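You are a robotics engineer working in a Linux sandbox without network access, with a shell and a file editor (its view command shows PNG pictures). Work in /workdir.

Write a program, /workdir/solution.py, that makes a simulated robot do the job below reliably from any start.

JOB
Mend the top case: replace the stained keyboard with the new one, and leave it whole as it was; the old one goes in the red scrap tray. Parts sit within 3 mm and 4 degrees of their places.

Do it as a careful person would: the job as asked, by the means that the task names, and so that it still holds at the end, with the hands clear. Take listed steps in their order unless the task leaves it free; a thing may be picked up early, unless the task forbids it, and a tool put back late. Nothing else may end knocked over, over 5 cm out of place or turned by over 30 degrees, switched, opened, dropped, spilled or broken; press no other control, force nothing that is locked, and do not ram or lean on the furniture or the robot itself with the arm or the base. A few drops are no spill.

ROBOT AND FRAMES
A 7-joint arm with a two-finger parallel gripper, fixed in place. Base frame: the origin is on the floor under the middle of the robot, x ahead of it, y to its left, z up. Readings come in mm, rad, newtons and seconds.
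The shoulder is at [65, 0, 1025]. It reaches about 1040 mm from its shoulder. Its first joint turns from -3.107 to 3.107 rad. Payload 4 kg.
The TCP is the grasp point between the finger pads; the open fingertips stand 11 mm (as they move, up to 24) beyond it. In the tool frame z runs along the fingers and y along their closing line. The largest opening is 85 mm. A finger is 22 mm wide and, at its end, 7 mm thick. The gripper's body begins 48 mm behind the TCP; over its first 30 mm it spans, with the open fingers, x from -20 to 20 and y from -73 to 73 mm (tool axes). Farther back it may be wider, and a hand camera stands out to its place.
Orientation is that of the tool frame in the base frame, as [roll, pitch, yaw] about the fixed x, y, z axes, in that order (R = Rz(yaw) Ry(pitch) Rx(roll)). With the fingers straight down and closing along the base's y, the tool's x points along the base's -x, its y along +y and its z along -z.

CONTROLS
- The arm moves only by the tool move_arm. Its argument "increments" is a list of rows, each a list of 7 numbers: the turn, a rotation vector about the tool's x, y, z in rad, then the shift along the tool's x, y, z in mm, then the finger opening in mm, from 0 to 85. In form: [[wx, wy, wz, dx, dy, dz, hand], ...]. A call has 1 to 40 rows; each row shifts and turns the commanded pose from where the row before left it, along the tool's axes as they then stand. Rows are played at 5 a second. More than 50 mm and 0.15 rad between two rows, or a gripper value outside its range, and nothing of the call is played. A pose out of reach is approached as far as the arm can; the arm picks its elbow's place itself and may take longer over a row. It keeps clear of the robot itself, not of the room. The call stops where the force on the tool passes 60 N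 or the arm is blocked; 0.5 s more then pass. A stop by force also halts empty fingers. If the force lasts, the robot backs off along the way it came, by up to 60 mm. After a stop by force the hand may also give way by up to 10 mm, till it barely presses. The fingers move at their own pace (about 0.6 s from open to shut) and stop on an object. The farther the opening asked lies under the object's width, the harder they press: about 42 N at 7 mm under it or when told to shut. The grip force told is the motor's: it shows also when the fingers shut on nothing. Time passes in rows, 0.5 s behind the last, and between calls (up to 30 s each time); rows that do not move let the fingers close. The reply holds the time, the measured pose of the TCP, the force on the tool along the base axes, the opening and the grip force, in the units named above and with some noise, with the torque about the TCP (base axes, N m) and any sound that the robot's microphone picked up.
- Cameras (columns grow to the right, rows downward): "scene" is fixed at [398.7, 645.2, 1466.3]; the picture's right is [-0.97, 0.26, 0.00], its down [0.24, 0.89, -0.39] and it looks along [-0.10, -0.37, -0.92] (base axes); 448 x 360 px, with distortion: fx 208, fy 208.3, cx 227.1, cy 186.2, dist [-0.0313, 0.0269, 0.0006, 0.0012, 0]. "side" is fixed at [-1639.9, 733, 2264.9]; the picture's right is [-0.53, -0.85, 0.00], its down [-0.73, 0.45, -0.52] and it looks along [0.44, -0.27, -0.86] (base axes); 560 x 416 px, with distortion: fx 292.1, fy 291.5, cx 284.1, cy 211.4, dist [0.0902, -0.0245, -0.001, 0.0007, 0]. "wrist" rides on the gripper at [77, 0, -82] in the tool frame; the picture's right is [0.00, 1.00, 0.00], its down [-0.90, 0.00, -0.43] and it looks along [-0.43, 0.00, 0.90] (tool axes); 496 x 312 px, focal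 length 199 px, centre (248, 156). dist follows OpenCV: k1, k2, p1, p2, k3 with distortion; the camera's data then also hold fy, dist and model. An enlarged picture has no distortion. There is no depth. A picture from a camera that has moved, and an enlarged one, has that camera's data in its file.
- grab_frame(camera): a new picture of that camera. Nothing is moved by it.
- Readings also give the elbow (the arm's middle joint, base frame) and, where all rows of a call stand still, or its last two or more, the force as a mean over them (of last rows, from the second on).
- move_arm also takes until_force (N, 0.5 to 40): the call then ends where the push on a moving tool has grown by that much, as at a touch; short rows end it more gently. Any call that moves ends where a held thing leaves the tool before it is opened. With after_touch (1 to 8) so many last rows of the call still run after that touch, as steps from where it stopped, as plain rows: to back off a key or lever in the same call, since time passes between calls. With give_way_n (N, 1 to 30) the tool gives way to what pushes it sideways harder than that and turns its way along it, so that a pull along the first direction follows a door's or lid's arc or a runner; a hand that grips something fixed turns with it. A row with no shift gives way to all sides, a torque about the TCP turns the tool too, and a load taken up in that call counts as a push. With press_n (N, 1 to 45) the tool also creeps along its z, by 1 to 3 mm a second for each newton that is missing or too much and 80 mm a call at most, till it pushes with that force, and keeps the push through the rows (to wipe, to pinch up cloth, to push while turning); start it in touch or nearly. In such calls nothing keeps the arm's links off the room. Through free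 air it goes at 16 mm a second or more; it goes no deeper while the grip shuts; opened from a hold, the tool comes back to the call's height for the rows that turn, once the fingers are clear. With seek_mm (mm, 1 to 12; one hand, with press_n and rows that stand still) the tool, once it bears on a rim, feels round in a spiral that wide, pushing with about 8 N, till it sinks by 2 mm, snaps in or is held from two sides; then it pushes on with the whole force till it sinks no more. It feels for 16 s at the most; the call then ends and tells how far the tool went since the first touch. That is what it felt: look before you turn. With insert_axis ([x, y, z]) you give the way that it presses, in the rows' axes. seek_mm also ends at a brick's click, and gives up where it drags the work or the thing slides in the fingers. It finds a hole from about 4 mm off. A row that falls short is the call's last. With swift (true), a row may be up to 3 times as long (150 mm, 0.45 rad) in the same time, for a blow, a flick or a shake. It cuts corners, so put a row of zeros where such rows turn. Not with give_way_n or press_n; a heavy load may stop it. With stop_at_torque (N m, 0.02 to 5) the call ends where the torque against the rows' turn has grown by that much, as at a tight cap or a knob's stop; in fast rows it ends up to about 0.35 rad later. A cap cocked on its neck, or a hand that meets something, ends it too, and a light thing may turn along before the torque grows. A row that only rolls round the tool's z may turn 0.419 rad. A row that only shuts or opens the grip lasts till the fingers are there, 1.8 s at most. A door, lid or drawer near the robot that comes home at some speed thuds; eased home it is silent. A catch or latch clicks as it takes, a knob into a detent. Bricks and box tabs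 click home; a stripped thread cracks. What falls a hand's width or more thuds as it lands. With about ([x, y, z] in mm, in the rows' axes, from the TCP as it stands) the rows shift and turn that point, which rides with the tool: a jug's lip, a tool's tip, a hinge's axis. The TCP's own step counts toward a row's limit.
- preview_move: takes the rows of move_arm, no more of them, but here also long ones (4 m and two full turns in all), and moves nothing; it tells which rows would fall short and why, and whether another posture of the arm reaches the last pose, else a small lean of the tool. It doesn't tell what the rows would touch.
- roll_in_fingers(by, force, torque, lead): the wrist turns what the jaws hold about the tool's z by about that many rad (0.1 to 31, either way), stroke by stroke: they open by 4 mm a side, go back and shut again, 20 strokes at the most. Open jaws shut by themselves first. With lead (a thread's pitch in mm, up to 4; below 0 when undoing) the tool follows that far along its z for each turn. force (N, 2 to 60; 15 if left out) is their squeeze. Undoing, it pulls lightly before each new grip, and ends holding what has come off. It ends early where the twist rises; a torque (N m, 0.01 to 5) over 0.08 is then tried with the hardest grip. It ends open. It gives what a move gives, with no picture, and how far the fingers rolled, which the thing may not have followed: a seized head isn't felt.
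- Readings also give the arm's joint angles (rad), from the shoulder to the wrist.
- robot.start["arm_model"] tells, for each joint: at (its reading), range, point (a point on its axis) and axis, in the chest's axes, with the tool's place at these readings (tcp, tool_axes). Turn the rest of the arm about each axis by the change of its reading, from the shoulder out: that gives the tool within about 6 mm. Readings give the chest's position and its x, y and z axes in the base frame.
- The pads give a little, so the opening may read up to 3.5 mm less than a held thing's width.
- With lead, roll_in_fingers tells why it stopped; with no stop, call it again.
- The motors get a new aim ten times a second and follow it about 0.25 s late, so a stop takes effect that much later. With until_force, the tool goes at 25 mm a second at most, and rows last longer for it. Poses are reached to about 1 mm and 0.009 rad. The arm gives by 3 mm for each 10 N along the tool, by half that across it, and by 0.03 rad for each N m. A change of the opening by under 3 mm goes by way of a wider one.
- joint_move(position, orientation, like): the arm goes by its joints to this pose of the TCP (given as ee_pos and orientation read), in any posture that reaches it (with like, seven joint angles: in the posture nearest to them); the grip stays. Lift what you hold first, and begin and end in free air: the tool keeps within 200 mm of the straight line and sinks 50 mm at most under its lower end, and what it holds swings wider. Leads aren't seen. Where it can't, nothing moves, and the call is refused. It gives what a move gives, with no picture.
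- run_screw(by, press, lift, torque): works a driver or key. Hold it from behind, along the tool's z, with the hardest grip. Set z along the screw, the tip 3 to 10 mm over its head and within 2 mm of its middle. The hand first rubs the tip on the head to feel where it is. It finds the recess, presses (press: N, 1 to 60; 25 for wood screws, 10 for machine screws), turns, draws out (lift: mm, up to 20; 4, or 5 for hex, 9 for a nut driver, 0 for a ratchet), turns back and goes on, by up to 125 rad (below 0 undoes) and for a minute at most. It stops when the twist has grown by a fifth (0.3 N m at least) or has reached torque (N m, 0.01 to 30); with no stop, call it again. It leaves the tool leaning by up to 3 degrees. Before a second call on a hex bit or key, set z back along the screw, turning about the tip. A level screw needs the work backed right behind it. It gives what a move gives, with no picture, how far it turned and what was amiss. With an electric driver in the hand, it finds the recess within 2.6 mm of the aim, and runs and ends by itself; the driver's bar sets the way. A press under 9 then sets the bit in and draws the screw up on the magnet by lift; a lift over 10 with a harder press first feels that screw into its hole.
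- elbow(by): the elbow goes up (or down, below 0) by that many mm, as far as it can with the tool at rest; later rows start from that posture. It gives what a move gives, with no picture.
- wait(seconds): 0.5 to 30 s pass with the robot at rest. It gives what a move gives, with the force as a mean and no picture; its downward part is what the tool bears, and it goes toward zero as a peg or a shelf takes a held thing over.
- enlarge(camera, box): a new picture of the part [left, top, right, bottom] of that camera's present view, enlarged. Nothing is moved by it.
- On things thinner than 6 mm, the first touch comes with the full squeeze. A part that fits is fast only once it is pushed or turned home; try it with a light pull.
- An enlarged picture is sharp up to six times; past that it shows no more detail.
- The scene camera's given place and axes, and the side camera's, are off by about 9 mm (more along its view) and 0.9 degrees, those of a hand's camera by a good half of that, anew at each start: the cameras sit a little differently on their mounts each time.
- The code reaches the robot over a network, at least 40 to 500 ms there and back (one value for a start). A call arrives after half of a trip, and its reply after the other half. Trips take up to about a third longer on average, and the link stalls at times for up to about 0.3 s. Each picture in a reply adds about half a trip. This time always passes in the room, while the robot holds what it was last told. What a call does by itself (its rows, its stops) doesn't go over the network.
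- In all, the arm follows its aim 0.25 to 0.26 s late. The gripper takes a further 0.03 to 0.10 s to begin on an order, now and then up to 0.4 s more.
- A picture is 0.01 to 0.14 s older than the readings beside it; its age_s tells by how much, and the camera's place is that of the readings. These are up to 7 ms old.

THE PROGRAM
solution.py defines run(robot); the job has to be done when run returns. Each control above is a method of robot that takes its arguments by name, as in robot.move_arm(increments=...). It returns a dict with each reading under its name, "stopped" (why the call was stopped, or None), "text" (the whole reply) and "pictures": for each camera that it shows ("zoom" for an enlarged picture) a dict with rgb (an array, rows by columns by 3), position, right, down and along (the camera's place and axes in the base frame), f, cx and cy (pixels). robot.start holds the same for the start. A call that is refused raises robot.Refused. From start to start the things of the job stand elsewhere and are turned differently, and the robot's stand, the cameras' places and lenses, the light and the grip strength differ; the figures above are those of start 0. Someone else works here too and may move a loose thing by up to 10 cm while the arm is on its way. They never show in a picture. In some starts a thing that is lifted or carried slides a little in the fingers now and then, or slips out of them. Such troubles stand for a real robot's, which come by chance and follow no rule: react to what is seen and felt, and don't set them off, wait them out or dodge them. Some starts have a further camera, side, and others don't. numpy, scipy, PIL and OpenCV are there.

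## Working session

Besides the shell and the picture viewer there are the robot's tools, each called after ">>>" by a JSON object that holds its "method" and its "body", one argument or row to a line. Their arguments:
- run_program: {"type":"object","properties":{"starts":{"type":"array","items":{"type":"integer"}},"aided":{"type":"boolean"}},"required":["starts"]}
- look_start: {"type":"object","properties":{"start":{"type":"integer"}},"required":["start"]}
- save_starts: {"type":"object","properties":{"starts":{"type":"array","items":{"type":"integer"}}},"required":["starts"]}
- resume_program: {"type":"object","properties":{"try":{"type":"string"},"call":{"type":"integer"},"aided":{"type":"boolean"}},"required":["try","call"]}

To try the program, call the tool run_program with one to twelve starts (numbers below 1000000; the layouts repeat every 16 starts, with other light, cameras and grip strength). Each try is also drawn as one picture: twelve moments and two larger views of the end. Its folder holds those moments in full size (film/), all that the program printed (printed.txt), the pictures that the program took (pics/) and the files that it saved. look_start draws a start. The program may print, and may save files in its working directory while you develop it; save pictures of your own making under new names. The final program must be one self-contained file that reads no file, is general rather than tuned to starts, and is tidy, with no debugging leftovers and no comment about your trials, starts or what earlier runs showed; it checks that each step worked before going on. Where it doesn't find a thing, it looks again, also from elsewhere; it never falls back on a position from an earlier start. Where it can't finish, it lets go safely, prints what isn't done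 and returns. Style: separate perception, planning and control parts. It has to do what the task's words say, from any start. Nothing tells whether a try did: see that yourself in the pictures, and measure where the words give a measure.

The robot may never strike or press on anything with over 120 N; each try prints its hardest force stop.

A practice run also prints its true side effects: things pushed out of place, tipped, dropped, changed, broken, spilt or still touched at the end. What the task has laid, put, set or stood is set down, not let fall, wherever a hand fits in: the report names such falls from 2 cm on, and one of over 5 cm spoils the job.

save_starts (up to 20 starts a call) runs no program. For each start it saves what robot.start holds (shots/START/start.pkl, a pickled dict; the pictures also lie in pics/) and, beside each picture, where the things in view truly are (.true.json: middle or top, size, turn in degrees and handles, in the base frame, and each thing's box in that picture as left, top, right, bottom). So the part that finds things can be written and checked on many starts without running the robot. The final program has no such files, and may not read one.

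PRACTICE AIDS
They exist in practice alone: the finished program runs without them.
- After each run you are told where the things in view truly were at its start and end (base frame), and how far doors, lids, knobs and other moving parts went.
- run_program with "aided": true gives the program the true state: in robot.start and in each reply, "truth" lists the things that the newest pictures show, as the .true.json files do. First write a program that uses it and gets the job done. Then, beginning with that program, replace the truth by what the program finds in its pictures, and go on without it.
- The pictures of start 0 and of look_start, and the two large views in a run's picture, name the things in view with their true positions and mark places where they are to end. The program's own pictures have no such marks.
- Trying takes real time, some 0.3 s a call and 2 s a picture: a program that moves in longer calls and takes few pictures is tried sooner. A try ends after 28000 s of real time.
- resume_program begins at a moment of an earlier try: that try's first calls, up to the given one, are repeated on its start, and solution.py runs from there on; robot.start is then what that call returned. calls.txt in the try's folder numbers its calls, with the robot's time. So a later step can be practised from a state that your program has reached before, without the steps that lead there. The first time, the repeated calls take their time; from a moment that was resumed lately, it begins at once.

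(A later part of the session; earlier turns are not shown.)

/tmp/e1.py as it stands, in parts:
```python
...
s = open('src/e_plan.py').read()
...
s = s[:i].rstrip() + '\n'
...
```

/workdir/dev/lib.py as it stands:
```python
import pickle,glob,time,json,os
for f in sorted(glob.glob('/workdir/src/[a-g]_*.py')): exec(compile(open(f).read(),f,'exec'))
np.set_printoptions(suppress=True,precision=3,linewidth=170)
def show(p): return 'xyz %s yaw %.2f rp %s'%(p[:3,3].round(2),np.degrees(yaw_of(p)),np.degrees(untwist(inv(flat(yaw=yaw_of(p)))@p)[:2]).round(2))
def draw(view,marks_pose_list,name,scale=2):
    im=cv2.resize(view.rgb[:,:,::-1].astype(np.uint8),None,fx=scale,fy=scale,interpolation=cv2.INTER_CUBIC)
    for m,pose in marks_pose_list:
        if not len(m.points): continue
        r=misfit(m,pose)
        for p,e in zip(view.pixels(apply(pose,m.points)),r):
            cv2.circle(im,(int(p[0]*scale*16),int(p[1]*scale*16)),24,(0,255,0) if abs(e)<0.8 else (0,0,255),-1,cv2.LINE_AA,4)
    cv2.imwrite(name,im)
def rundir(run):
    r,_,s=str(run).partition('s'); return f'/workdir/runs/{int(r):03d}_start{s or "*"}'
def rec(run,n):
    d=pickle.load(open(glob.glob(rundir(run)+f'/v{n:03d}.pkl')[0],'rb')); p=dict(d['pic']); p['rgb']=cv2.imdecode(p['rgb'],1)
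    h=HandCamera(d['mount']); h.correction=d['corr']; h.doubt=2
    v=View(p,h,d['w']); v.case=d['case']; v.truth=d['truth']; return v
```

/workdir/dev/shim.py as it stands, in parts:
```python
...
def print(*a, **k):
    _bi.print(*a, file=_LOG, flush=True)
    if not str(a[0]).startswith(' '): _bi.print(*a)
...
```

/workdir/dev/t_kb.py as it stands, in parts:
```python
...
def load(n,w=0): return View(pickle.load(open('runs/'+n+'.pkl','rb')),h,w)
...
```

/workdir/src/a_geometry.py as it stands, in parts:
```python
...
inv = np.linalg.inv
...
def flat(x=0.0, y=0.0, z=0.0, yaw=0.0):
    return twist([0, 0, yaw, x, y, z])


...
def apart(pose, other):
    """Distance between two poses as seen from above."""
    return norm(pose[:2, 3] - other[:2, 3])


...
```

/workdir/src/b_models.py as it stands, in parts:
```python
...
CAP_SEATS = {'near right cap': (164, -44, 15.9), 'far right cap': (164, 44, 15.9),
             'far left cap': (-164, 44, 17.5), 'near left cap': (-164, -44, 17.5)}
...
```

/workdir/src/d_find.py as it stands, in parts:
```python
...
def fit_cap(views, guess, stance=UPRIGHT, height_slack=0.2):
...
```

>>> {"method": "run_program", "body": {
  "starts": [1000,1001,1002,1003,1004,1005,1006,1007]
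}}

```text
start 1000: the program ran to its end; ended at 668 s after 387 calls; force stops 0; side effects: none; picture: runs/025_start1000/film.png
truly, at the start (base frame, mm): new keyboard middle [221.0, 648.0, 751.0], turned 55.0 degrees; backing plate middle [484.0, 470.0, 764.0], turned -45.0 degrees; steel bracket middle [376.0, 578.0, 765.0], turned -45.0 degrees; retaining cap middle [337.0, 555.0, 767.0], turned -45.0 degrees; retaining cap middle [400.0, 617.0, 767.0], turned -45.0 degrees; retaining cap middle [569.0, 323.0, 766.0], turned -45.0 degrees; retaining cap middle [631.0, 385.0, 766.0], turned -45.0 degrees; stained keyboard middle [484.0, 470.0, 764.0], turned -45.0 degrees; red scrap tray top [676.0, 214.0, 744.0], turned -46.0 degrees; leaflet middle [626.0, 681.0, 873.0], turned -46.0 degrees
truly, at the end (base frame, mm): new keyboard middle [485.0, 470.0, 764.0], turned -45.0 degrees; backing plate middle [485.0, 471.0, 764.0], turned -45.0 degrees; steel bracket middle [375.0, 578.0, 765.0], turned -45.0 degrees; retaining cap middle [337.0, 555.0, 767.0], turned -45.0 degrees; retaining cap middle [400.0, 617.0, 767.0], turned -45.0 degrees; retaining cap middle [569.0, 323.0, 766.0], turned -45.0 degrees; retaining cap middle [631.0, 385.0, 766.0], turned -45.0 degrees; stained keyboard middle [678.0, 216.0, 755.0], turned -136.0 degrees; red scrap tray top [676.0, 214.0, 744.0], turned -46.0 degrees; leaflet middle [626.0, 681.0, 873.0], turned -46.0 degrees; red scrap tray middle [676.0, 214.0, 752.0], turned -46.0 degrees
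truly, parts that move: brown mailer right inner wall turns from 90 (shut) to 0 (open) degrees: 0 at the start, 0 to 0 on the way, 0 at the end; brown mailer right wall top turns from 90 (shut) to 0 (open) degrees: 0 at the start, 0 to 0 on the way, 0 at the end
The keyboard is replaced.

start 1001: the program ran to its end; ended at 637 s after 408 calls; force stops 0; side effects: none; picture: runs/025_start1001/film.png
truly, at the start (base frame, mm): new keyboard middle [184.0, 511.0, 751.0], turned 55.0 degrees; backing plate middle [449.0, 364.0, 764.0], turned -45.0 degrees; steel bracket middle [341.0, 472.0, 765.0], turned -45.0 degrees; retaining cap middle [364.0, 511.0, 767.0], turned -45.0 degrees; retaining cap middle [534.0, 217.0, 766.0], turned -45.0 degrees; retaining cap middle [596.0, 280.0, 766.0], turned -45.0 degrees; stained keyboard middle [449.0, 364.0, 764.0], turned -45.0 degrees; red scrap tray top [638.0, 71.0, 744.0], turned -42.0 degrees; leaflet middle [649.0, 521.0, 873.0], turned -49.0 degrees; red scrap tray middle [638.0, 71.0, 752.0], turned -42.0 degrees
truly, at the end (base frame, mm): new keyboard middle [449.0, 365.0, 764.0], turned -45.0 degrees; backing plate middle [449.0, 365.0, 764.0], turned -45.0 degrees; steel bracket middle [341.0, 473.0, 765.0], turned -45.0 degrees; retaining cap middle [302.0, 449.0, 767.0], turned -45.0 degrees; retaining cap middle [364.0, 511.0, 767.0], turned -45.0 degrees; retaining cap middle [534.0, 217.0, 766.0], turned -45.0 degrees; retaining cap middle [596.0, 280.0, 766.0], turned -45.0 degrees; stained keyboard middle [638.0, 71.0, 755.0], turned -132.0 degrees; red scrap tray top [638.0, 71.0, 744.0], turned -42.0 degrees; leaflet middle [649.0, 521.0, 873.0], turned -49.0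 degrees; red scrap tray middle [638.0, 71.0, 752.0], turned -42.0 degrees
truly, parts that move: brown mailer right inner wall turns from 90 (shut) to 0 (open) degrees: 0 at the start, 0 to 0 on the way, 0 at the end; brown mailer right wall top turns from 90 (shut) to 0 (open) degrees: 0 at the start, 0 to 0 on the way, 0 at the end
The keyboard is replaced.

start 1002: the program ran to its end; ended at 643 s after 424 calls; force stops 0; side effects: none; picture: runs/025_start1002/film.png
truly, at the start (base frame, mm): new keyboard middle [114.0, 633.0, 751.0], turned 51.0 degrees; backing plate middle [378.0, 435.0, 764.0], turned -45.0 degrees; steel bracket middle [270.0, 543.0, 765.0], turned -45.0 degrees; retaining cap middle [231.0, 520.0, 767.0], turned -45.0 degrees; retaining cap middle [293.0, 582.0, 767.0], turned -45.0 degrees; retaining cap middle [463.0, 288.0, 766.0], turned -45.0 degrees; retaining cap middle [525.0, 350.0, 766.0], turned -45.0 degrees; stained keyboard middle [378.0, 435.0, 764.0], turned -45.0 degrees; red scrap tray top [600.0, 179.0, 744.0], turned -43.0 degrees; red scrap tray middle [600.0, 179.0, 752.0], turned -43.0 degrees
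truly, at the end (base frame, mm): new keyboard middle [378.0, 436.0, 764.0], turned -45.0 degrees; backing plate middle [378.0, 436.0, 764.0], turned -45.0 degrees; steel bracket middle [270.0, 542.0, 765.0], turned -45.0 degrees; retaining cap middle [231.0, 520.0, 767.0], turned -45.0 degrees; retaining cap middle [293.0, 582.0, 767.0], turned -45.0 degrees; retaining cap middle [463.0, 288.0, 766.0], turned -45.0 degrees; retaining cap middle [525.0, 350.0, 766.0], turned -45.0 degrees; stained keyboard middle [601.0, 179.0, 755.0], turned -134.0 degrees; red scrap tray top [600.0, 179.0, 744.0], turned -43.0 degrees; leaflet middle [516.0, 671.0, 873.0], turned -34.0 degrees; red scrap tray middle [600.0, 179.0, 752.0], turned -43.0 degrees
truly, parts that move: brown mailer right inner wall turns from 90 (shut) to 0 (open) degrees: 0 at the start, 0 to 0 on the way, 0 at the end; brown mailer right outer wall turns from 90 (shut) to 0 (open) degrees: 0 at the start, 0 to 0 on the way, 0 at the end; brown mailer right back ear turns from 90 (shut) to 0 (open) degrees: 0 at the start, 0 to 0 on the way, 0 at the end
The keyboard is replaced.

start 1003: the program ran to its end; ended at 739 s after 392 calls; force stops 0; side effects: none; picture: runs/025_start1003/film.png
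truly, at the start (base frame, mm): new keyboard middle [190.0, 565.0, 751.0], turned -126.0 degrees; backing plate middle [484.0, 400.0, 764.0], turned -45.0 degrees; steel bracket middle [376.0, 508.0, 765.0], turned -45.0 degrees; retaining cap middle [337.0, 485.0, 767.0], turned -45.0 degrees; retaining cap middle [399.0, 547.0, 767.0], turned -45.0 degrees; retaining cap middle [569.0, 253.0, 766.0], turned -45.0 degrees; retaining cap middle [631.0, 315.0, 766.0], turned -45.0 degrees; stained keyboard middle [484.0, 400.0, 764.0], turned -45.0 degrees; red scrap tray top [689.0, 142.0, 744.0], turned -45.0 degrees; red scrap tray middle [689.0, 142.0, 752.0], turned -45.0 degrees; leaflet middle [602.0, 620.0, 873.0], turned -42.0 degrees
truly, at the end (base frame, mm): new keyboard middle [484.0, 400.0, 764.0], turned -45.0 degrees; backing plate middle [485.0, 400.0, 764.0], turned -45.0 degrees; steel bracket middle [376.0, 507.0, 765.0], turned -45.0 degrees; retaining cap middle [337.0, 485.0, 767.0], turned -45.0 degrees; retaining cap middle [399.0, 547.0, 767.0], turned -44.0 degrees; retaining cap middle [569.0, 253.0, 766.0], turned -46.0 degrees; retaining cap middle [631.0, 315.0, 766.0], turned -45.0 degrees; stained keyboard middle [688.0, 143.0, 755.0], turned -135.0 degrees; red scrap tray top [689.0, 142.0, 744.0], turned -45.0 degrees; leaflet middle [602.0, 620.0, 873.0], turned -42.0 degrees; red scrap tray middle [689.0, 142.0, 752.0], turned -45.0 degrees
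truly, parts that move: brown mailer right inner wall turns from 90 (shut) to 0 (open) degrees: 0 at the start, 0 to 0 on the way, 0 at the end; brown mailer right wall top turns from 90 (shut) to 0 (open) degrees: 0 at the start, 0 to 0 on the way, 0 at the end; brown mailer right outer wall turns from 90 (shut) to 0 (open) degrees: 0 at the start, 0 to 0 on the way, 0 at the end; brown mailer right back ear turns from 90 (shut) to 0 (open) degrees: 0 at the start, 0 to 0 on the way, 0 at the end; brown mailer right front ear turns from 90 (shut) to 0 (open) degrees: -0 at the start, -0 to -0 on the way, -0 at the end; brown mailer right lid wing turns from 90 (shut) to 0 (open) degrees: 0 at the start, 0 to 0 on the way, 0 at the end
The keyboard is replaced.

start 1004: the program ran to its end; ended at 648 s after 453 calls; force stops 0; side effects: none; picture: runs/025_start1004/film.png
truly, at the start (base frame, mm): new keyboard middle [98.0, 697.0, 751.0], turned -113.0 degrees; backing plate middle [378.0, 506.0, 764.0], turned -45.0 degrees; steel bracket middle [270.0, 614.0, 765.0], turned -45.0 degrees; retaining cap middle [463.0, 359.0, 766.0], turned -45.0 degrees; retaining cap middle [525.0, 421.0, 766.0], turned -45.0 degrees; stained keyboard middle [378.0, 506.0, 764.0], turned -45.0 degrees; red scrap tray top [593.0, 237.0, 744.0], turned -39.0 degrees; red scrap tray middle [593.0, 237.0, 752.0], turned -39.0 degrees
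truly, at the end (base frame, mm): new keyboard middle [379.0, 506.0, 764.0], turned -45.0 degrees; backing plate middle [379.0, 506.0, 764.0], turned -45.0 degrees; steel bracket middle [271.0, 614.0, 765.0], turned -45.0 degrees; retaining cap middle [231.0, 590.0, 767.0], turned -45.0 degrees; retaining cap middle [293.0, 653.0, 767.0], turned -44.0 degrees; retaining cap middle [463.0, 359.0, 766.0], turned -44.0 degrees; retaining cap middle [525.0, 421.0, 766.0], turned -45.0 degrees; stained keyboard middle [593.0, 236.0, 755.0], turned -129.0 degrees; red scrap tray top [593.0, 237.0, 744.0], turned -39.0 degrees; leaflet middle [541.0, 702.0, 873.0], turned -53.0 degrees; red scrap tray middle [593.0, 237.0, 752.0], turned -39.0 degrees
truly, parts that move: brown mailer right inner wall turns from 90 (shut) to 0 (open) degrees: 0 at the start, 0 to 0 on the way, 0 at the end; brown mailer right wall top turns from 90 (shut) to 0 (open) degrees: 0 at the start, 0 to 0 on the way, 0 at the end; brown mailer right outer wall turns from 90 (shut) to 0 (open) degrees: 0 at the start, 0 to 0 on the way, 0 at the end; brown mailer right back ear turns from 90 (shut) to 0 (open) degrees: 0 at the start, 0 to 0 on the way, 0 at the end; brown mailer right front ear turns from 90 (shut) to 0 (open) degrees: -0 at the start, -0 to -0 on the way, -0 at the end; brown mailer right lid wing turns from 90 (shut) to 0 (open) degrees: 0 at the start, 0 to 0 on the way, 0 at the end
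The keyboard is replaced.

start 1005: the program ran to its end; ended at 656 s after 378 calls; force stops 0; side effects: none; picture: runs/025_start1005/film.png
truly, at the start (base frame, mm): new keyboard middle [193.0, 705.0, 751.0], turned 44.0 degrees; backing plate middle [484.0, 470.0, 764.0], turned -45.0 degrees; steel bracket middle [376.0, 579.0, 765.0], turned -45.0 degrees; retaining cap middle [337.0, 555.0, 767.0], turned -45.0 degrees; retaining cap middle [399.0, 617.0, 767.0], turned -45.0 degrees; retaining cap middle [569.0, 323.0, 766.0], turned -45.0 degrees; stained keyboard middle [484.0, 470.0, 764.0], turned -45.0 degrees; red scrap tray top [679.0, 197.0, 744.0], turned -49.0 degrees
truly, at the end (base frame, mm): new keyboard middle [485.0, 470.0, 764.0], turned -45.0 degrees; backing plate middle [484.0, 471.0, 764.0], turned -45.0 degrees; steel bracket middle [376.0, 580.0, 765.0], turned -45.0 degrees; retaining cap middle [337.0, 555.0, 767.0], turned -65.0 degrees; retaining cap middle [399.0, 617.0, 767.0], turned -45.0 degrees; retaining cap middle [569.0, 323.0, 766.0], turned -45.0 degrees; retaining cap middle [631.0, 386.0, 766.0], turned -45.0 degrees; stained keyboard middle [679.0, 198.0, 755.0], turned -138.0 degrees; red scrap tray top [679.0, 197.0, 744.0], turned -49.0 degrees; leaflet middle [702.0, 613.0, 873.0], turned -50.0 degrees; red scrap tray middle [679.0, 197.0, 752.0], turned -49.0 degrees
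The keyboard is replaced.

start 1006: the program ran to its end; ended at 850 s after 416 calls; force stops 0; side effects: none; picture: runs/025_start1006/film.png
truly, at the start (base frame, mm): new keyboard middle [231.0, 552.0, 751.0], turned 40.0 degrees; backing plate middle [484.0, 400.0, 764.0], turned -45.0 degrees; steel bracket middle [376.0, 508.0, 765.0], turned -45.0 degrees; retaining cap middle [337.0, 484.0, 767.0], turned -45.0 degrees; retaining cap middle [400.0, 547.0, 767.0], turned -45.0 degrees; stained keyboard middle [484.0, 400.0, 764.0], turned -45.0 degrees; red scrap tray top [664.0, 108.0, 744.0], turned -46.0 degrees
truly, at the end (base frame, mm): new keyboard middle [485.0, 400.0, 764.0], turned -45.0 degrees; backing plate middle [484.0, 400.0, 764.0], turned -45.0 degrees; steel bracket middle [377.0, 508.0, 765.0], turned -45.0 degrees; retaining cap middle [337.0, 484.0, 767.0], turned -45.0 degrees; retaining cap middle [400.0, 547.0, 767.0], turned -45.0 degrees; retaining cap middle [569.0, 252.0, 766.0], turned -45.0 degrees; retaining cap middle [631.0, 315.0, 766.0], turned -45.0 degrees; stained keyboard middle [664.0, 108.0, 755.0], turned -136.0 degrees; red scrap tray top [664.0, 108.0, 744.0], turned -46.0 degrees; leaflet middle [606.0, 618.0, 873.0], turned -39.0 degrees; red scrap tray middle [664.0, 108.0, 752.0], turned -46.0 degrees
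truly, parts that move: brown mailer right inner wall turns from 90 (shut) to 0 (open) degrees: 0 at the start, 0 to 0 on the way, 0 at the end
The keyboard is replaced.

start 1007: the program ran to its end; ended at 641 s after 404 calls; force stops 0; side effects: none; picture: runs/025_start1007/film.png
truly, at the start (base frame, mm): new keyboard middle [205.0, 802.0, 751.0], turned -135.0 degrees; backing plate middle [378.0, 506.0, 764.0], turned -45.0 degrees; steel bracket middle [270.0, 614.0, 765.0], turned -45.0 degrees; retaining cap middle [231.0, 591.0, 767.0], turned -45.0 degrees; retaining cap middle [293.0, 653.0, 767.0], turned -45.0 degrees; retaining cap middle [463.0, 359.0, 766.0], turned -45.0 degrees; stained keyboard middle [378.0, 506.0, 764.0], turned -45.0 degrees; red scrap tray top [580.0, 216.0, 744.0], turned -65.0 degrees
truly, at the end (base frame, mm): new keyboard middle [378.0, 506.0, 764.0], turned -45.0 degrees; backing plate middle [378.0, 506.0, 764.0], turned -45.0 degrees; steel bracket middle [270.0, 614.0, 765.0], turned -45.0 degrees; retaining cap middle [231.0, 591.0, 767.0], turned -45.0 degrees; retaining cap middle [293.0, 653.0, 767.0], turned -42.0 degrees; retaining cap middle [463.0, 359.0, 766.0], turned -30.0 degrees; retaining cap middle [525.0, 421.0, 766.0], turned -45.0 degrees; stained keyboard middle [581.0, 216.0, 755.0], turned -155.0 degrees; red scrap tray top [580.0, 216.0, 744.0], turned -65.0 degrees; leaflet middle [554.0, 713.0, 873.0], turned -48.0 degrees; red scrap tray middle [580.0, 216.0, 752.0], turned -65.0 degrees
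truly, parts that move: brown mailer right inner wall turns from 90 (shut) to 0 (open) degrees: 0 at the start, 0 to 0 on the way, 0 at the end; brown mailer right wall top turns from 90 (shut) to 0 (open) degrees: 0 at the start, 0 to 0 on the way, 0 at the end; brown mailer right lid wing turns from 90 (shut) to 0 (open) degrees: 0 at the start, 0 to 0 on the way, 0 at the end; brown mailer right back ear turns from 90 (shut) to 0 (open) degrees: 0 at the start, 0 to 0 on the way, 0 at the end; brown mailer right outer wall turns from 90 (shut) to 0 (open) degrees: 0 at the start, 0 to 0 on the way, 0 at the end; brown mailer right front ear turns from 90 (shut) to 0 (open) degrees: -0 at the start, -0 to -0 on the way, -0 at the end
The keyboard is replaced.
```

```bash
cd /workdir && ls runs/025_start1005 runs/025_start1005/film; ls runs/025_start1005/pics | wc -l; tail -110 runs/025_start1005/calls.txt | awk '{printf "%s:%s:%s  ", $1,$2,$4} END{print ""}'; echo; tail -130 runs/025_start1007/calls.txt | awk '{printf "%s:%s:%s  ", $1,$2,$4} END{print ""}'
```

```text
runs/025_start1005:
calls.txt
film
film.png
pics
printed.txt
solution.py

runs/025_start1005/film:
00_0s.png
01_29s.png
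02_67s.png
03_90s.png
04_113s.png
05_142s.png
06_204s.png
07_271s.png
08_342s.png
09_423s.png
10_583s.png
11_656s.png
178
269:479.1:move_arm  270:480.6:move_arm  271:481.8:move_arm  272:482.9:move_arm  273:484.1:move_arm  274:485.4:move_arm  275:487.4:move_arm  276:489.1:move_arm  277:489.3:grab_frame  278:490.9:move_arm  279:491.1:grab_frame  280:497.3:move_arm  281:497.5:grab_frame  282:498.9:move_arm  283:500.1:move_arm  284:501.4:move_arm  285:502.6:move_arm  286:505.4:move_arm  287:506.8:move_arm  288:507.9:move_arm  289:509.1:move_arm  290:511.2:move_arm  291:512.7:move_arm  292:514.1:move_arm  293:519.4:move_arm  294:519.7:grab_frame  295:524.5:move_arm  296:524.8:grab_frame  297:527.0:move_arm  298:528.2:move_arm  299:528.4:enlarge  300:530.0:move_arm  301:531.8:move_arm  302:533.1:move_arm  303:535.3:move_arm  304:536.4:move_arm  305:538.4:move_arm  306:539.5:move_arm  307:540.6:move_arm  308:541.8:move_arm  309:544.6:move_arm  310:547.0:move_arm  311:548.5:move_arm  312:549.6:move_arm  313:550.8:move_arm  314:552.1:move_arm  315:553.5:move_arm  316:554.7:move_arm  317:554.9:enlarge  318:556.4:move_arm  319:557.6:move_arm  320:559.3:move_arm  321:560.9:move_arm  322:563.1:move_arm  323:564.2:move_arm  324:566.9:move_arm  325:568.1:move_arm  326:571.1:move_arm  327:573.5:move_arm  328:575.0:move_arm  329:576.8:move_arm  330:578.4:move_arm  331:579.7:move_arm  332:583.0:move_arm  333:584.1:move_arm  334:584.4:enlarge  335:586.0:move_arm  336:587.1:move_arm  337:588.9:move_arm  338:590.3:move_arm  339:592.5:move_arm  340:593.6:move_arm  341:596.3:move_arm  342:597.4:move_arm  343:600.3:move_arm  344:602.8:move_arm  345:604.4:move_arm  346:605.9:move_arm  347:607.1:move_arm  348:608.4:move_arm  349:610.4:move_arm  350:611.5:move_arm  351:611.7:enlarge  352:613.3:move_arm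  353:615.0:move_arm  354:616.4:move_arm  355:618.6:move_arm  356:619.7:move_arm  357:621.6:move_arm  358:622.8:move_arm  359:625.6:move_arm  360:628.0:move_arm  361:629.5:move_arm  362:630.6:move_arm  363:631.8:move_arm  364:633.2:move_arm  365:634.4:move_arm  366:634.6:enlarge  367:636.7:move_arm  368:637.0:enlarge  369:640.5:move_arm  370:640.8:enlarge  371:642.8:move_arm  372:643.1:enlarge  373:648.7:move_arm  374:648.9:grab_frame  375:650.5:move_arm  376:650.9:grab_frame  377:655.8:move_arm  378:656.1:grab_frame  

275:441.4:grab_frame  276:443.1:move_arm  277:445.8:move_arm  278:446.8:move_arm  279:447.7:move_arm  280:448.8:move_arm  281:450.7:move_arm  282:452.2:move_arm  283:453.4:move_arm  284:458.7:move_arm  285:458.9:grab_frame  286:461.2:move_arm  287:461.4:grab_frame  288:466.8:move_arm  289:467.9:move_arm  290:468.0:grab_frame  291:469.4:move_arm  292:471.1:move_arm  293:472.8:move_arm  294:474.2:move_arm  295:475.3:move_arm  296:476.3:move_arm  297:477.6:move_arm  298:479.5:move_arm  299:480.9:move_arm  300:481.1:grab_frame  301:482.3:move_arm  302:482.5:grab_frame  303:488.6:move_arm  304:488.7:grab_frame  305:490.1:move_arm  306:491.4:move_arm  307:492.4:move_arm  308:495.1:move_arm  309:496.4:move_arm  310:497.5:move_arm  311:498.5:move_arm  312:501.1:move_arm  313:502.5:move_arm  314:503.8:move_arm  315:508.9:move_arm  316:509.0:grab_frame  317:513.6:move_arm  318:513.8:grab_frame  319:515.8:move_arm  320:516.8:move_arm  321:517.0:enlarge  322:518.4:move_arm  323:520.1:move_arm  324:521.1:move_arm  325:522.4:move_arm  326:524.5:move_arm  327:525.5:move_arm  328:527.4:move_arm  329:528.4:move_arm  330:530.9:move_arm  331:533.1:move_arm  332:534.6:move_arm  333:535.7:move_arm  334:536.7:move_arm  335:538.0:move_arm  336:539.3:move_arm  337:540.3:move_arm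  338:540.5:enlarge  339:541.9:move_arm  340:542.9:move_arm  341:544.6:move_arm  342:545.7:move_arm  343:546.9:move_arm  344:549.0:move_arm  345:550.0:move_arm  346:552.5:move_arm  347:553.6:move_arm  348:556.2:move_arm  349:558.5:move_arm  350:560.0:move_arm  351:561.5:move_arm  352:562.5:move_arm  353:563.8:move_arm  354:567.1:move_arm  355:568.2:move_arm  356:568.3:enlarge  357:569.8:move_arm  358:571.4:move_arm  359:572.7:move_arm  360:574.8:move_arm  361:575.8:move_arm  362:578.5:move_arm  363:579.5:move_arm  364:580.6:move_arm  365:583.4:move_arm  366:585.7:move_arm  367:587.1:move_arm  368:588.4:move_arm  369:589.5:move_arm  370:590.8:move_arm  371:592.6:move_arm  372:593.7:move_arm  373:593.8:enlarge  374:595.2:move_arm  375:596.3:move_arm  376:597.3:move_arm  377:599.0:move_arm  378:600.1:move_arm  379:601.3:move_arm  380:603.4:move_arm  381:604.4:move_arm  382:606.3:move_arm  383:607.4:move_arm  384:608.5:move_arm  385:611.2:move_arm  386:613.4:move_arm  387:614.9:move_arm  388:616.1:move_arm  389:617.2:move_arm  390:618.5:move_arm  391:619.5:move_arm  392:619.7:enlarge  393:621.5:move_arm  394:621.9:enlarge  395:625.3:move_arm  396:625.5:enlarge  397:627.3:move_arm  398:627.4:enlarge  399:633.5:move_arm  400:633.6:grab_frame  401:635.2:move_arm  402:635.4:grab_frame  403:640.9:move_arm  404:641.0:grab_frame  
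```

View /workdir/runs/025_start1005/film.png

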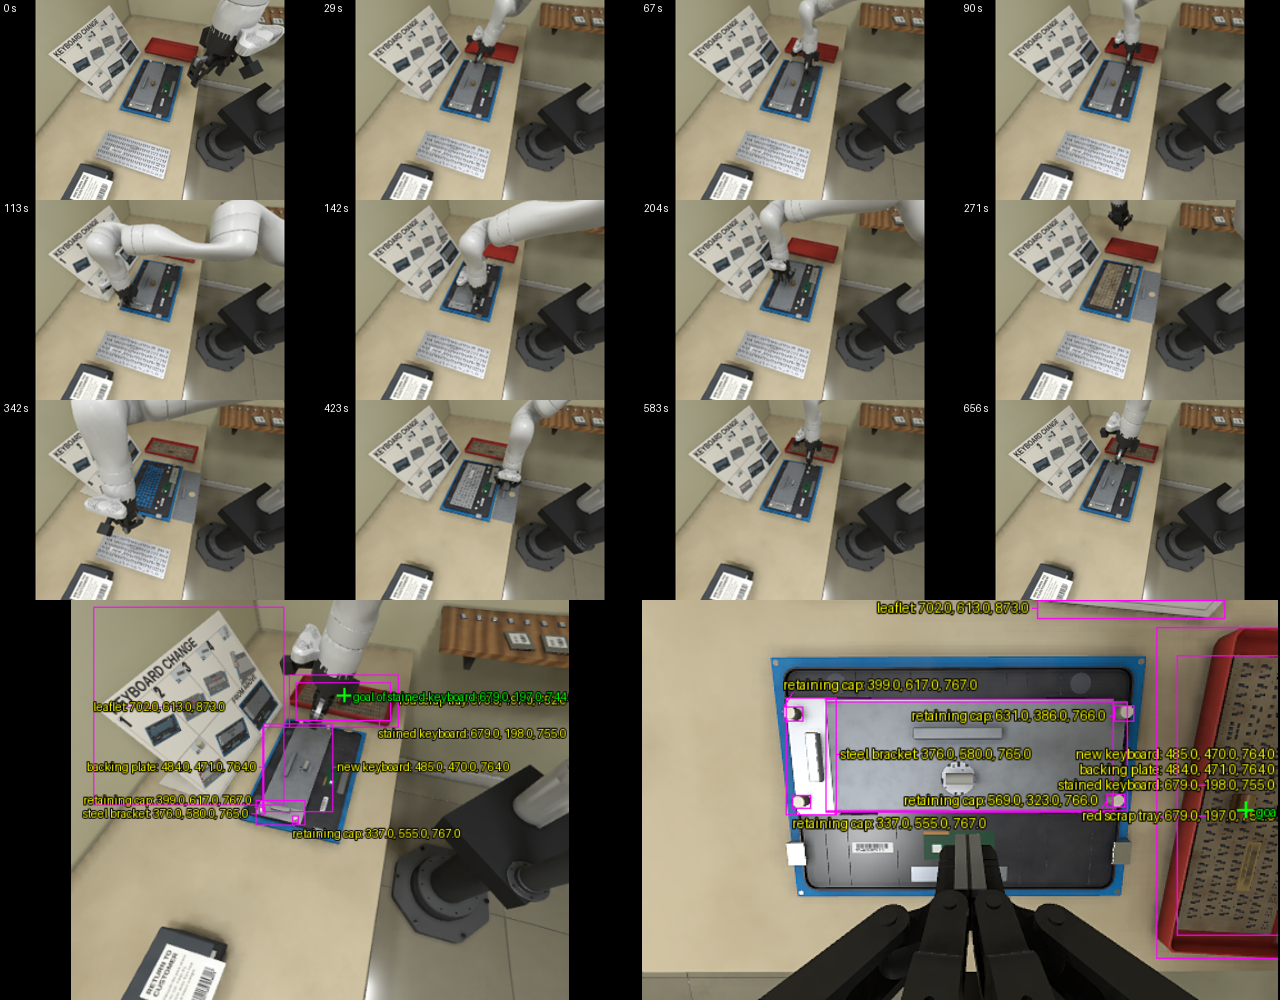

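```bash
cd /workdir && cat > /tmp/t2.py <<'E'
import pickle,glob,numpy as np
for d in sorted(glob.glob('/workdir/runs/01[57]_*')+glob.glob('/workdir/runs/020_*')):
    fs=sorted(glob.glob(d+'/v*.pkl')); prev={}
    out=[]
    for f in fs:
        r=pickle.load(open(f,'rb'))
        if r['case'] is None or not r['truth']: continue
        ci=np.linalg.inv(r['case'])
        for t in r['truth']:
            if t['name']=='retaining cap':
                p=(ci@np.r_[t['centre'],1])[:3]; key=(round(p[0]/10),round(p[1]/20))
                dy=(t['yaw']+45+180)%360-180
                if abs(dy)>2.5 and key not in prev: prev[key]=1; out.append('%s(%d,%d):%.0f'%(f[-8:-4],p[0],p[1],dy))
    print(d[-14:],len(fs),out)
E
python3 /tmp/t2.py
```

```text
uns/015_start0 71 ['v066(-164,-43):3']
uns/015_start1 72 ['v002(-160,-45):-45', 'v002(-160,42):-45', 'v002(168,-45):-45', 'v002(167,42):-45', 'v020(164,-43):-45', 'v020(164,44):-45', 'v021(108,-80):-45', 'v022(146,-81):-45', 'v023(-145,-80):-45', 'v024(-107,-79):-45']
uns/015_start2 71 []
uns/015_start3 82 ['v002(-170,-46):-45', 'v002(-170,41):-45', 'v002(158,-46):-45', 'v002(157,41):-45', 'v020(-163,-44):-45', 'v021(109,-82):-45', 'v022(-164,43):-45', 'v022(145,-81):-45', 'v023(-145,-82):-45', 'v024(-107,-82):-45']
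uns/015_start4 74 []
uns/015_start5 69 ['v002(-168,-48):-45', 'v002(-168,39):-45', 'v002(159,-48):-45', 'v002(159,39):-45', 'v020(-164,-43):-45', 'v021(107,-81):-45', 'v022(-164,44):-45', 'v022(42,-78):-46', 'v022(145,-79):-45', 'v023(-146,-80):-45', 'v024(-107,-79):-45']
ns/017_start10 87 ['v083(-164,44):23', 'v084(163,43):23']
uns/017_start5 83 ['v002(-168,-48):-45', 'v002(-168,39):-45', 'v002(159,-48):-45', 'v002(159,39):-45', 'v020(-164,-44):-45', 'v021(108,-82):-45', 'v024(146,-80):-45', 'v026(-164,43):-45', 'v027(-146,-82):-45', 'v030(-107,-82):-45']
uns/017_start6 82 []
uns/017_start7 83 ['v080(163,43):-3']
uns/017_start8 83 ['v031(-109,-81):-23', 'v078(-163,-43):-22']
uns/017_start9 82 []
ns/020_start11 82 []
ns/020_start12 83 []
ns/020_start13 94 []
ns/020_start14 88 []
ns/020_start15 87 []
ns/020_start21 83 ['v002(-173,-44):-45', 'v002(-173,43):-45', 'v002(154,-44):-45', 'v002(154,43):-45', 'v020(163,-44):-45', 'v020(163,43):-45', 'v021(107,-81):-45', 'v022(-164,-44):-45', 'v024(147,-81):-45', 'v026(-164,43):-45', 'v027(-145,-82):-45', 'v030(-107,-81):-45']
```

```bash
cd /workdir && grep -n "near left cap" -A7 runs/017_start8/log.txt | cut -c1-210 | head -24; echo ....; grep -n "far left cap\|far right cap" -A8 runs/017_start10/log.txt | cut -c1-210 | tail -42
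```

```text
23:  v30 cap near left cap False 0.33 [-164.   -44.    17.5] y90.00 rp[0. 0.] | true-est xy [ 0.7 -0.3] yaw -0.2 tilt 0 z [762.0, 773.0]
24-      #97 t140 {'until_force': 4} tip [-164.    -43.72   12.8 ] F [0.4, 0.1, 0.2] w 28.0  
25-      #100 t145 {'until_force': 35} tip [-164.36  -43.88   28.2 ] F [0.1, 0.1, -0.1] w 12.3  ['heard: pop']
26-      #106 t154 {'until_force': 3} tip [-108.62  -82.12    3.7 ] F [-1.3, 0.1, 0.8] w 11.9 stopped in row 12: the force on the tool changed by as much  
27:  v31 cap near left cap True 1.00 [-109.53  -81.54    8.5 ] y90.00 rp[0. 0.] | true-est xy [ 0.4 -0.3] yaw -23.2 tilt 0 z [753.0, 764.0]
28-  grasp (array([ 0., -0., -1.]), array([1., 0., 0.]), '[ 104.  -123.     4.5] y180.00 rp[0. 0.]')
29-      #116 t167 {'until_force': 4} tip [-146.64    0.48   18.3 ] F [0.2, -0.5, -0.8] w 28.2  
30-      #117 t170 {'until_force': 3.0} tip [-146.5     0.76   11.  ] F [-0.6, -0.4, 0.7] w 28.2 stopped in row 8: the force on the tool changed by as much a 
31-      #118 t171 {'press_n': 3.0} tip [-146.48    1.02   10.9 ] F [-0.65, -0.88, 2.55] w 28.2  
32-      #123 t178 {'until_force': 15} tip [-146.22    0.1    24.4 ] F [-0.3, 0.5, 0.4] w 11.9  
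33-      #124 t179 {'until_force': 15} tip [-146.01    0.74   33.5 ] F [1.2, -0.2, -0.3] w 11.9  
34-  v32 pick bracket True [-153.     0.    10.9] y90.00 rp[0. 0.]
--
148:  v77 cap near left cap True 0.96 [-109.55  -81.72    8.5 ] y90.00 rp[0. 0.] | true-est xy [ 0.6 -0.2] yaw -23.2 tilt 0 z [753.0, 764.0]
149-      #318 t544 {'until_force': 4} tip [-108.27  -81.56    5.9 ] F [0.0, 0.2, 0.3] w 28.0  
150-      #321 t548 {'until_force': 35} tip [-108.84  -81.79   18.9 ] F [0.4, -0.7, 0.2] w 12.1  
151-      #326 t556 {'until_force': 3} tip [-163.86  -43.65   15.4 ] F [1.0, -1.6, -0.1] w 12.1 stopped in row 11: the force on the tool changed by as much  
152-      #327 t559 {'press_n': 20} tip [-163.39  -43.79   13.8 ] F [-3.33, -9.0, 16.93] w 12.1  ['heard: snap']
153-      #328 t560 {'press_n': 3} tip [-163.46  -43.63   13.7 ] F [-0.91, -5.25, 6.39] w 12.1  
154-  v78 cap far left cap True 0.96 [-145.93  -82.42    8.5 ] y90.00 rp[0. 0.] | true-est xy [ 0.9 -0.3] yaw -0.2 tilt 0 z [753.0, 764.0]
155-      #337 t571 {'until_force': 4} tip [-145.28  -83.11    4.4 ] F [-0.1, -0.2, 0.4] w 28.0  
....
13:  v23 cap far right cap True 0.96 [164.1   43.48  15.9 ] y90.00 rp[0. 0.] | true-est xy [0.1 0.3] yaw -0.1 tilt 0 z [760.0, 771.0]
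14-      #54 t75 {'until_force': 4} tip [163.38  42.71  12.3 ] F [0.1, -0.6, 0.5] w 28.1  
15-      #58 t80 {'until_force': 35} tip [163.31  43.53  26.6 ] F [1.1, -0.3, 0.2] w 12.5  ['heard: pop']
16-      #63 t88 {'until_force': 3} tip [145.84 -80.74   5.4 ] F [0.1, -0.3, 0.8] w 12.5 stopped in row 11: the force on the tool changed by as much  
17:  v24 cap far right cap True 1.00 [145.82 -81.05   8.5 ] y90.00 rp[0. 0.] | true-est xy [-0.1  0.6] yaw -0.1 tilt 0 z [753.0, 764.0]
18:  v26 cap far left cap True 0.71 [-163.96   44.16   17.5 ] y90.00 rp[0. 0.] | true-est xy [-0.   0.2] yaw -0.1 tilt 0 z [762.0, 773.0]
19-      #73 t100 {'until_force': 4} tip [-165.1    43.26   15.1 ] F [0.5, 0.7, 0.7] w 28.0  
20-      #76 t104 {'until_force': 35} tip [-164.18   44.04   28.8 ] F [0.6, 0.5, -0.8] w 12.4  ['heard: pop']
21-      #81 t113 {'until_force': 3} tip [-145.4   -81.81    5.2 ] F [0.4, 0.0, 0.0] w 12.4 stopped in row 11: the force on the tool changed by as much  
22:  v27 cap far left cap True 0.96 [-145.38  -81.57    8.5 ] y90.00 rp[0. 0.] | true-est xy [0.6 0.4] yaw -0.1 tilt 0 z [753.0, 764.0]
23-  v29 cap near left cap False 0.12 [-164.   -44.    17.5] y90.00 rp[0. 0.] | true-est xy [0.2 0.7] yaw -0.1 tilt 0 z [762.0, 773.0]
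24-      #92 t126 {'until_force': 4} tip [-163.54  -43.05   12.9 ] F [0.2, 0.5, 0.1] w 28.0  
25-      #96 t131 {'until_force': 35} tip [-162.82  -44.47   27.9 ] F [0.0, 0.0, 0.2] w 12.5  ['heard: pop']
26-      #100 t138 {'until_force': 3} tip [-108.17  -80.58    5.5 ] F [0.2, 0.4, 2.0] w 12.5 stopped in row 11: the force on the tool changed by as much  
27-  v30 cap near left cap True 0.96 [-107.88  -80.85    8.5 ] y90.00 rp[0. 0.] | true-est xy [0.5 0.4] yaw -0.1 tilt 0 z [753.0, 764.0]
28-  grasp (array([ 0., -0., -1.]), array([1., 0., 0.]), '[ 104.  -123.     4.5] y180.00 rp[0. 0.]')
29-      #113 t152 {'until_force': 4} tip [-146.15    0.31   17.8 ] F [0.0, 0.0, 0.1] w 28.0  
30-      #114 t155 {'until_force': 3.0} tip [-145.73    0.45   11.3 ] F [-0.5, 0.4, 0.4] w 28.0 stopped in row 8: the force on the tool changed by as much a 
--
173:  v82 cap far left cap True 0.96 [-145.11  -81.6     8.5 ] y90.00 rp[0. 0.] | true-est xy [0.4 0.6] yaw -0.1 tilt 0 z [753.0, 764.0]
174-      #376 t575 {'until_force': 4} tip [-145.23  -82.73    4.8 ] F [-0.5, -1.1, -0.2] w 28.5  
175-      #381 t581 {'until_force': 35} tip [-144.94  -80.47   20.1 ] F [0.4, 0.6, -0.2] w 12.4  
176-      #386 t590 {'until_force': 3} tip [-163.81   45.     14.5 ] F [-0.8, 0.2, 0.5] w 12.0 stopped in row 10: the force on the tool changed by as much  
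177-      #387 t592 {'press_n': 20} tip [-164.19   44.84   13.4 ] F [-2.5, -6.69, 16.75] w 12.0  ['heard: snap']
178-      #388 t593 {'press_n': 3} tip [-164.12   44.86   13.3 ] F [-1.0, -2.17, 6.66] w 12.0  
179:  v83 cap far right cap True 1.00 [145.87 -81.42   8.5 ] y90.00 rp[0. 0.] | true-est xy [0.2 0.9] yaw -0.1 tilt 0 z [753.0, 764.0]
180-      #397 t605 {'until_force': 4} tip [146.6  -80.75   4.5 ] F [0.2, 0.2, 0.2] w 27.7  
181-      #400 t609 {'until_force': 35} tip [145.53 -81.73  19.3 ] F [-0.1, 1.1, 0.1] w 12.4  
182-      #404 t617 {'until_force': 3} tip [164.13  43.82  12.9 ] F [-0.4, 0.5, 0.3] w 11.7 stopped in row 12: the force on the tool changed by as much  
183-      #405 t619 {'press_n': 20} tip [164.09  43.63  11.4 ] F [-5.12, -3.91, 16.69] w 11.7  ['heard: snap']
184-      #406 t620 {'press_n': 3} tip [164.06  43.74  11.4 ] F [-1.84, -0.99, 6.26] w 11.7  
185-  v84 cap near right cap True 0.96 [107.58 -81.99   8.5 ] y90.00 rp[0. 0.] | true-est xy [0.7 0.3] yaw -0.1 tilt 0 z [753.0, 764.0]
186-      #414 t630 {'until_force': 4} tip [108.76 -82.45   5.2 ] F [0.1, -0.1, -0.2] w 28.3  
187-      #417 t634 {'until_force': 35} tip [107.   -82.18  19.4 ] F [-0.2, -0.5, -0.9] w 12.4  
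```

```bash
cd /workdir && cat > dev/t_cap9.py <<'E'
exec(open('/workdir/dev/lib.py').read())
import re,sys
res=[]
for d in sorted(glob.glob('/workdir/runs/01[789]_*')+glob.glob('/workdir/runs/02[0-4]_*')):
    run='%ds%s'%(int(d.split('/')[-1][:3]),d.split('start')[1])
    for l in open(d+'/log.txt'):
        m=re.match(r'\s+v(\d+) cap (.* cap) (True|False) (\S+) \[\s*(\S+)\s+(\S+)\s+(\S+)\s*\]',l)
        if not m or abs(abs(float(m[5]))-164)>2 or abs(abs(float(m[6]))-44)>2: continue
        v=rec(run,int(m[1])); seat=v.case@flat(*CAP_SEATS[m[2]],np.pi/2)
        f=fit_cap([v],seat); res.append(f.support)
        if f.support<0.75 or apart(f.pose,seat)>1.2: print(run,m[1],m[2],m[4],'%.2f'%f.support,'%.1f'%apart(f.pose,seat))
print(len(res),np.histogram(res,[0,.3,.5,.65,.7,.8,.9,1.01])[0])
E
python3 dev/t_cap9.py
```

```text
17s8 24 far right cap 0.88 0.83 1.4
22s54 71 near left cap 0.58 0.58 0.6
24s41 30 near left cap 0.29 0.29 3.7
24s41 100 far right cap 0.21 0.29 3.6
24s54 30 near left cap 0.29 0.29 2.9
24s54 91 far right cap 0.29 0.38 0.9
145 [  3   1   1   0   0  30 110]
```

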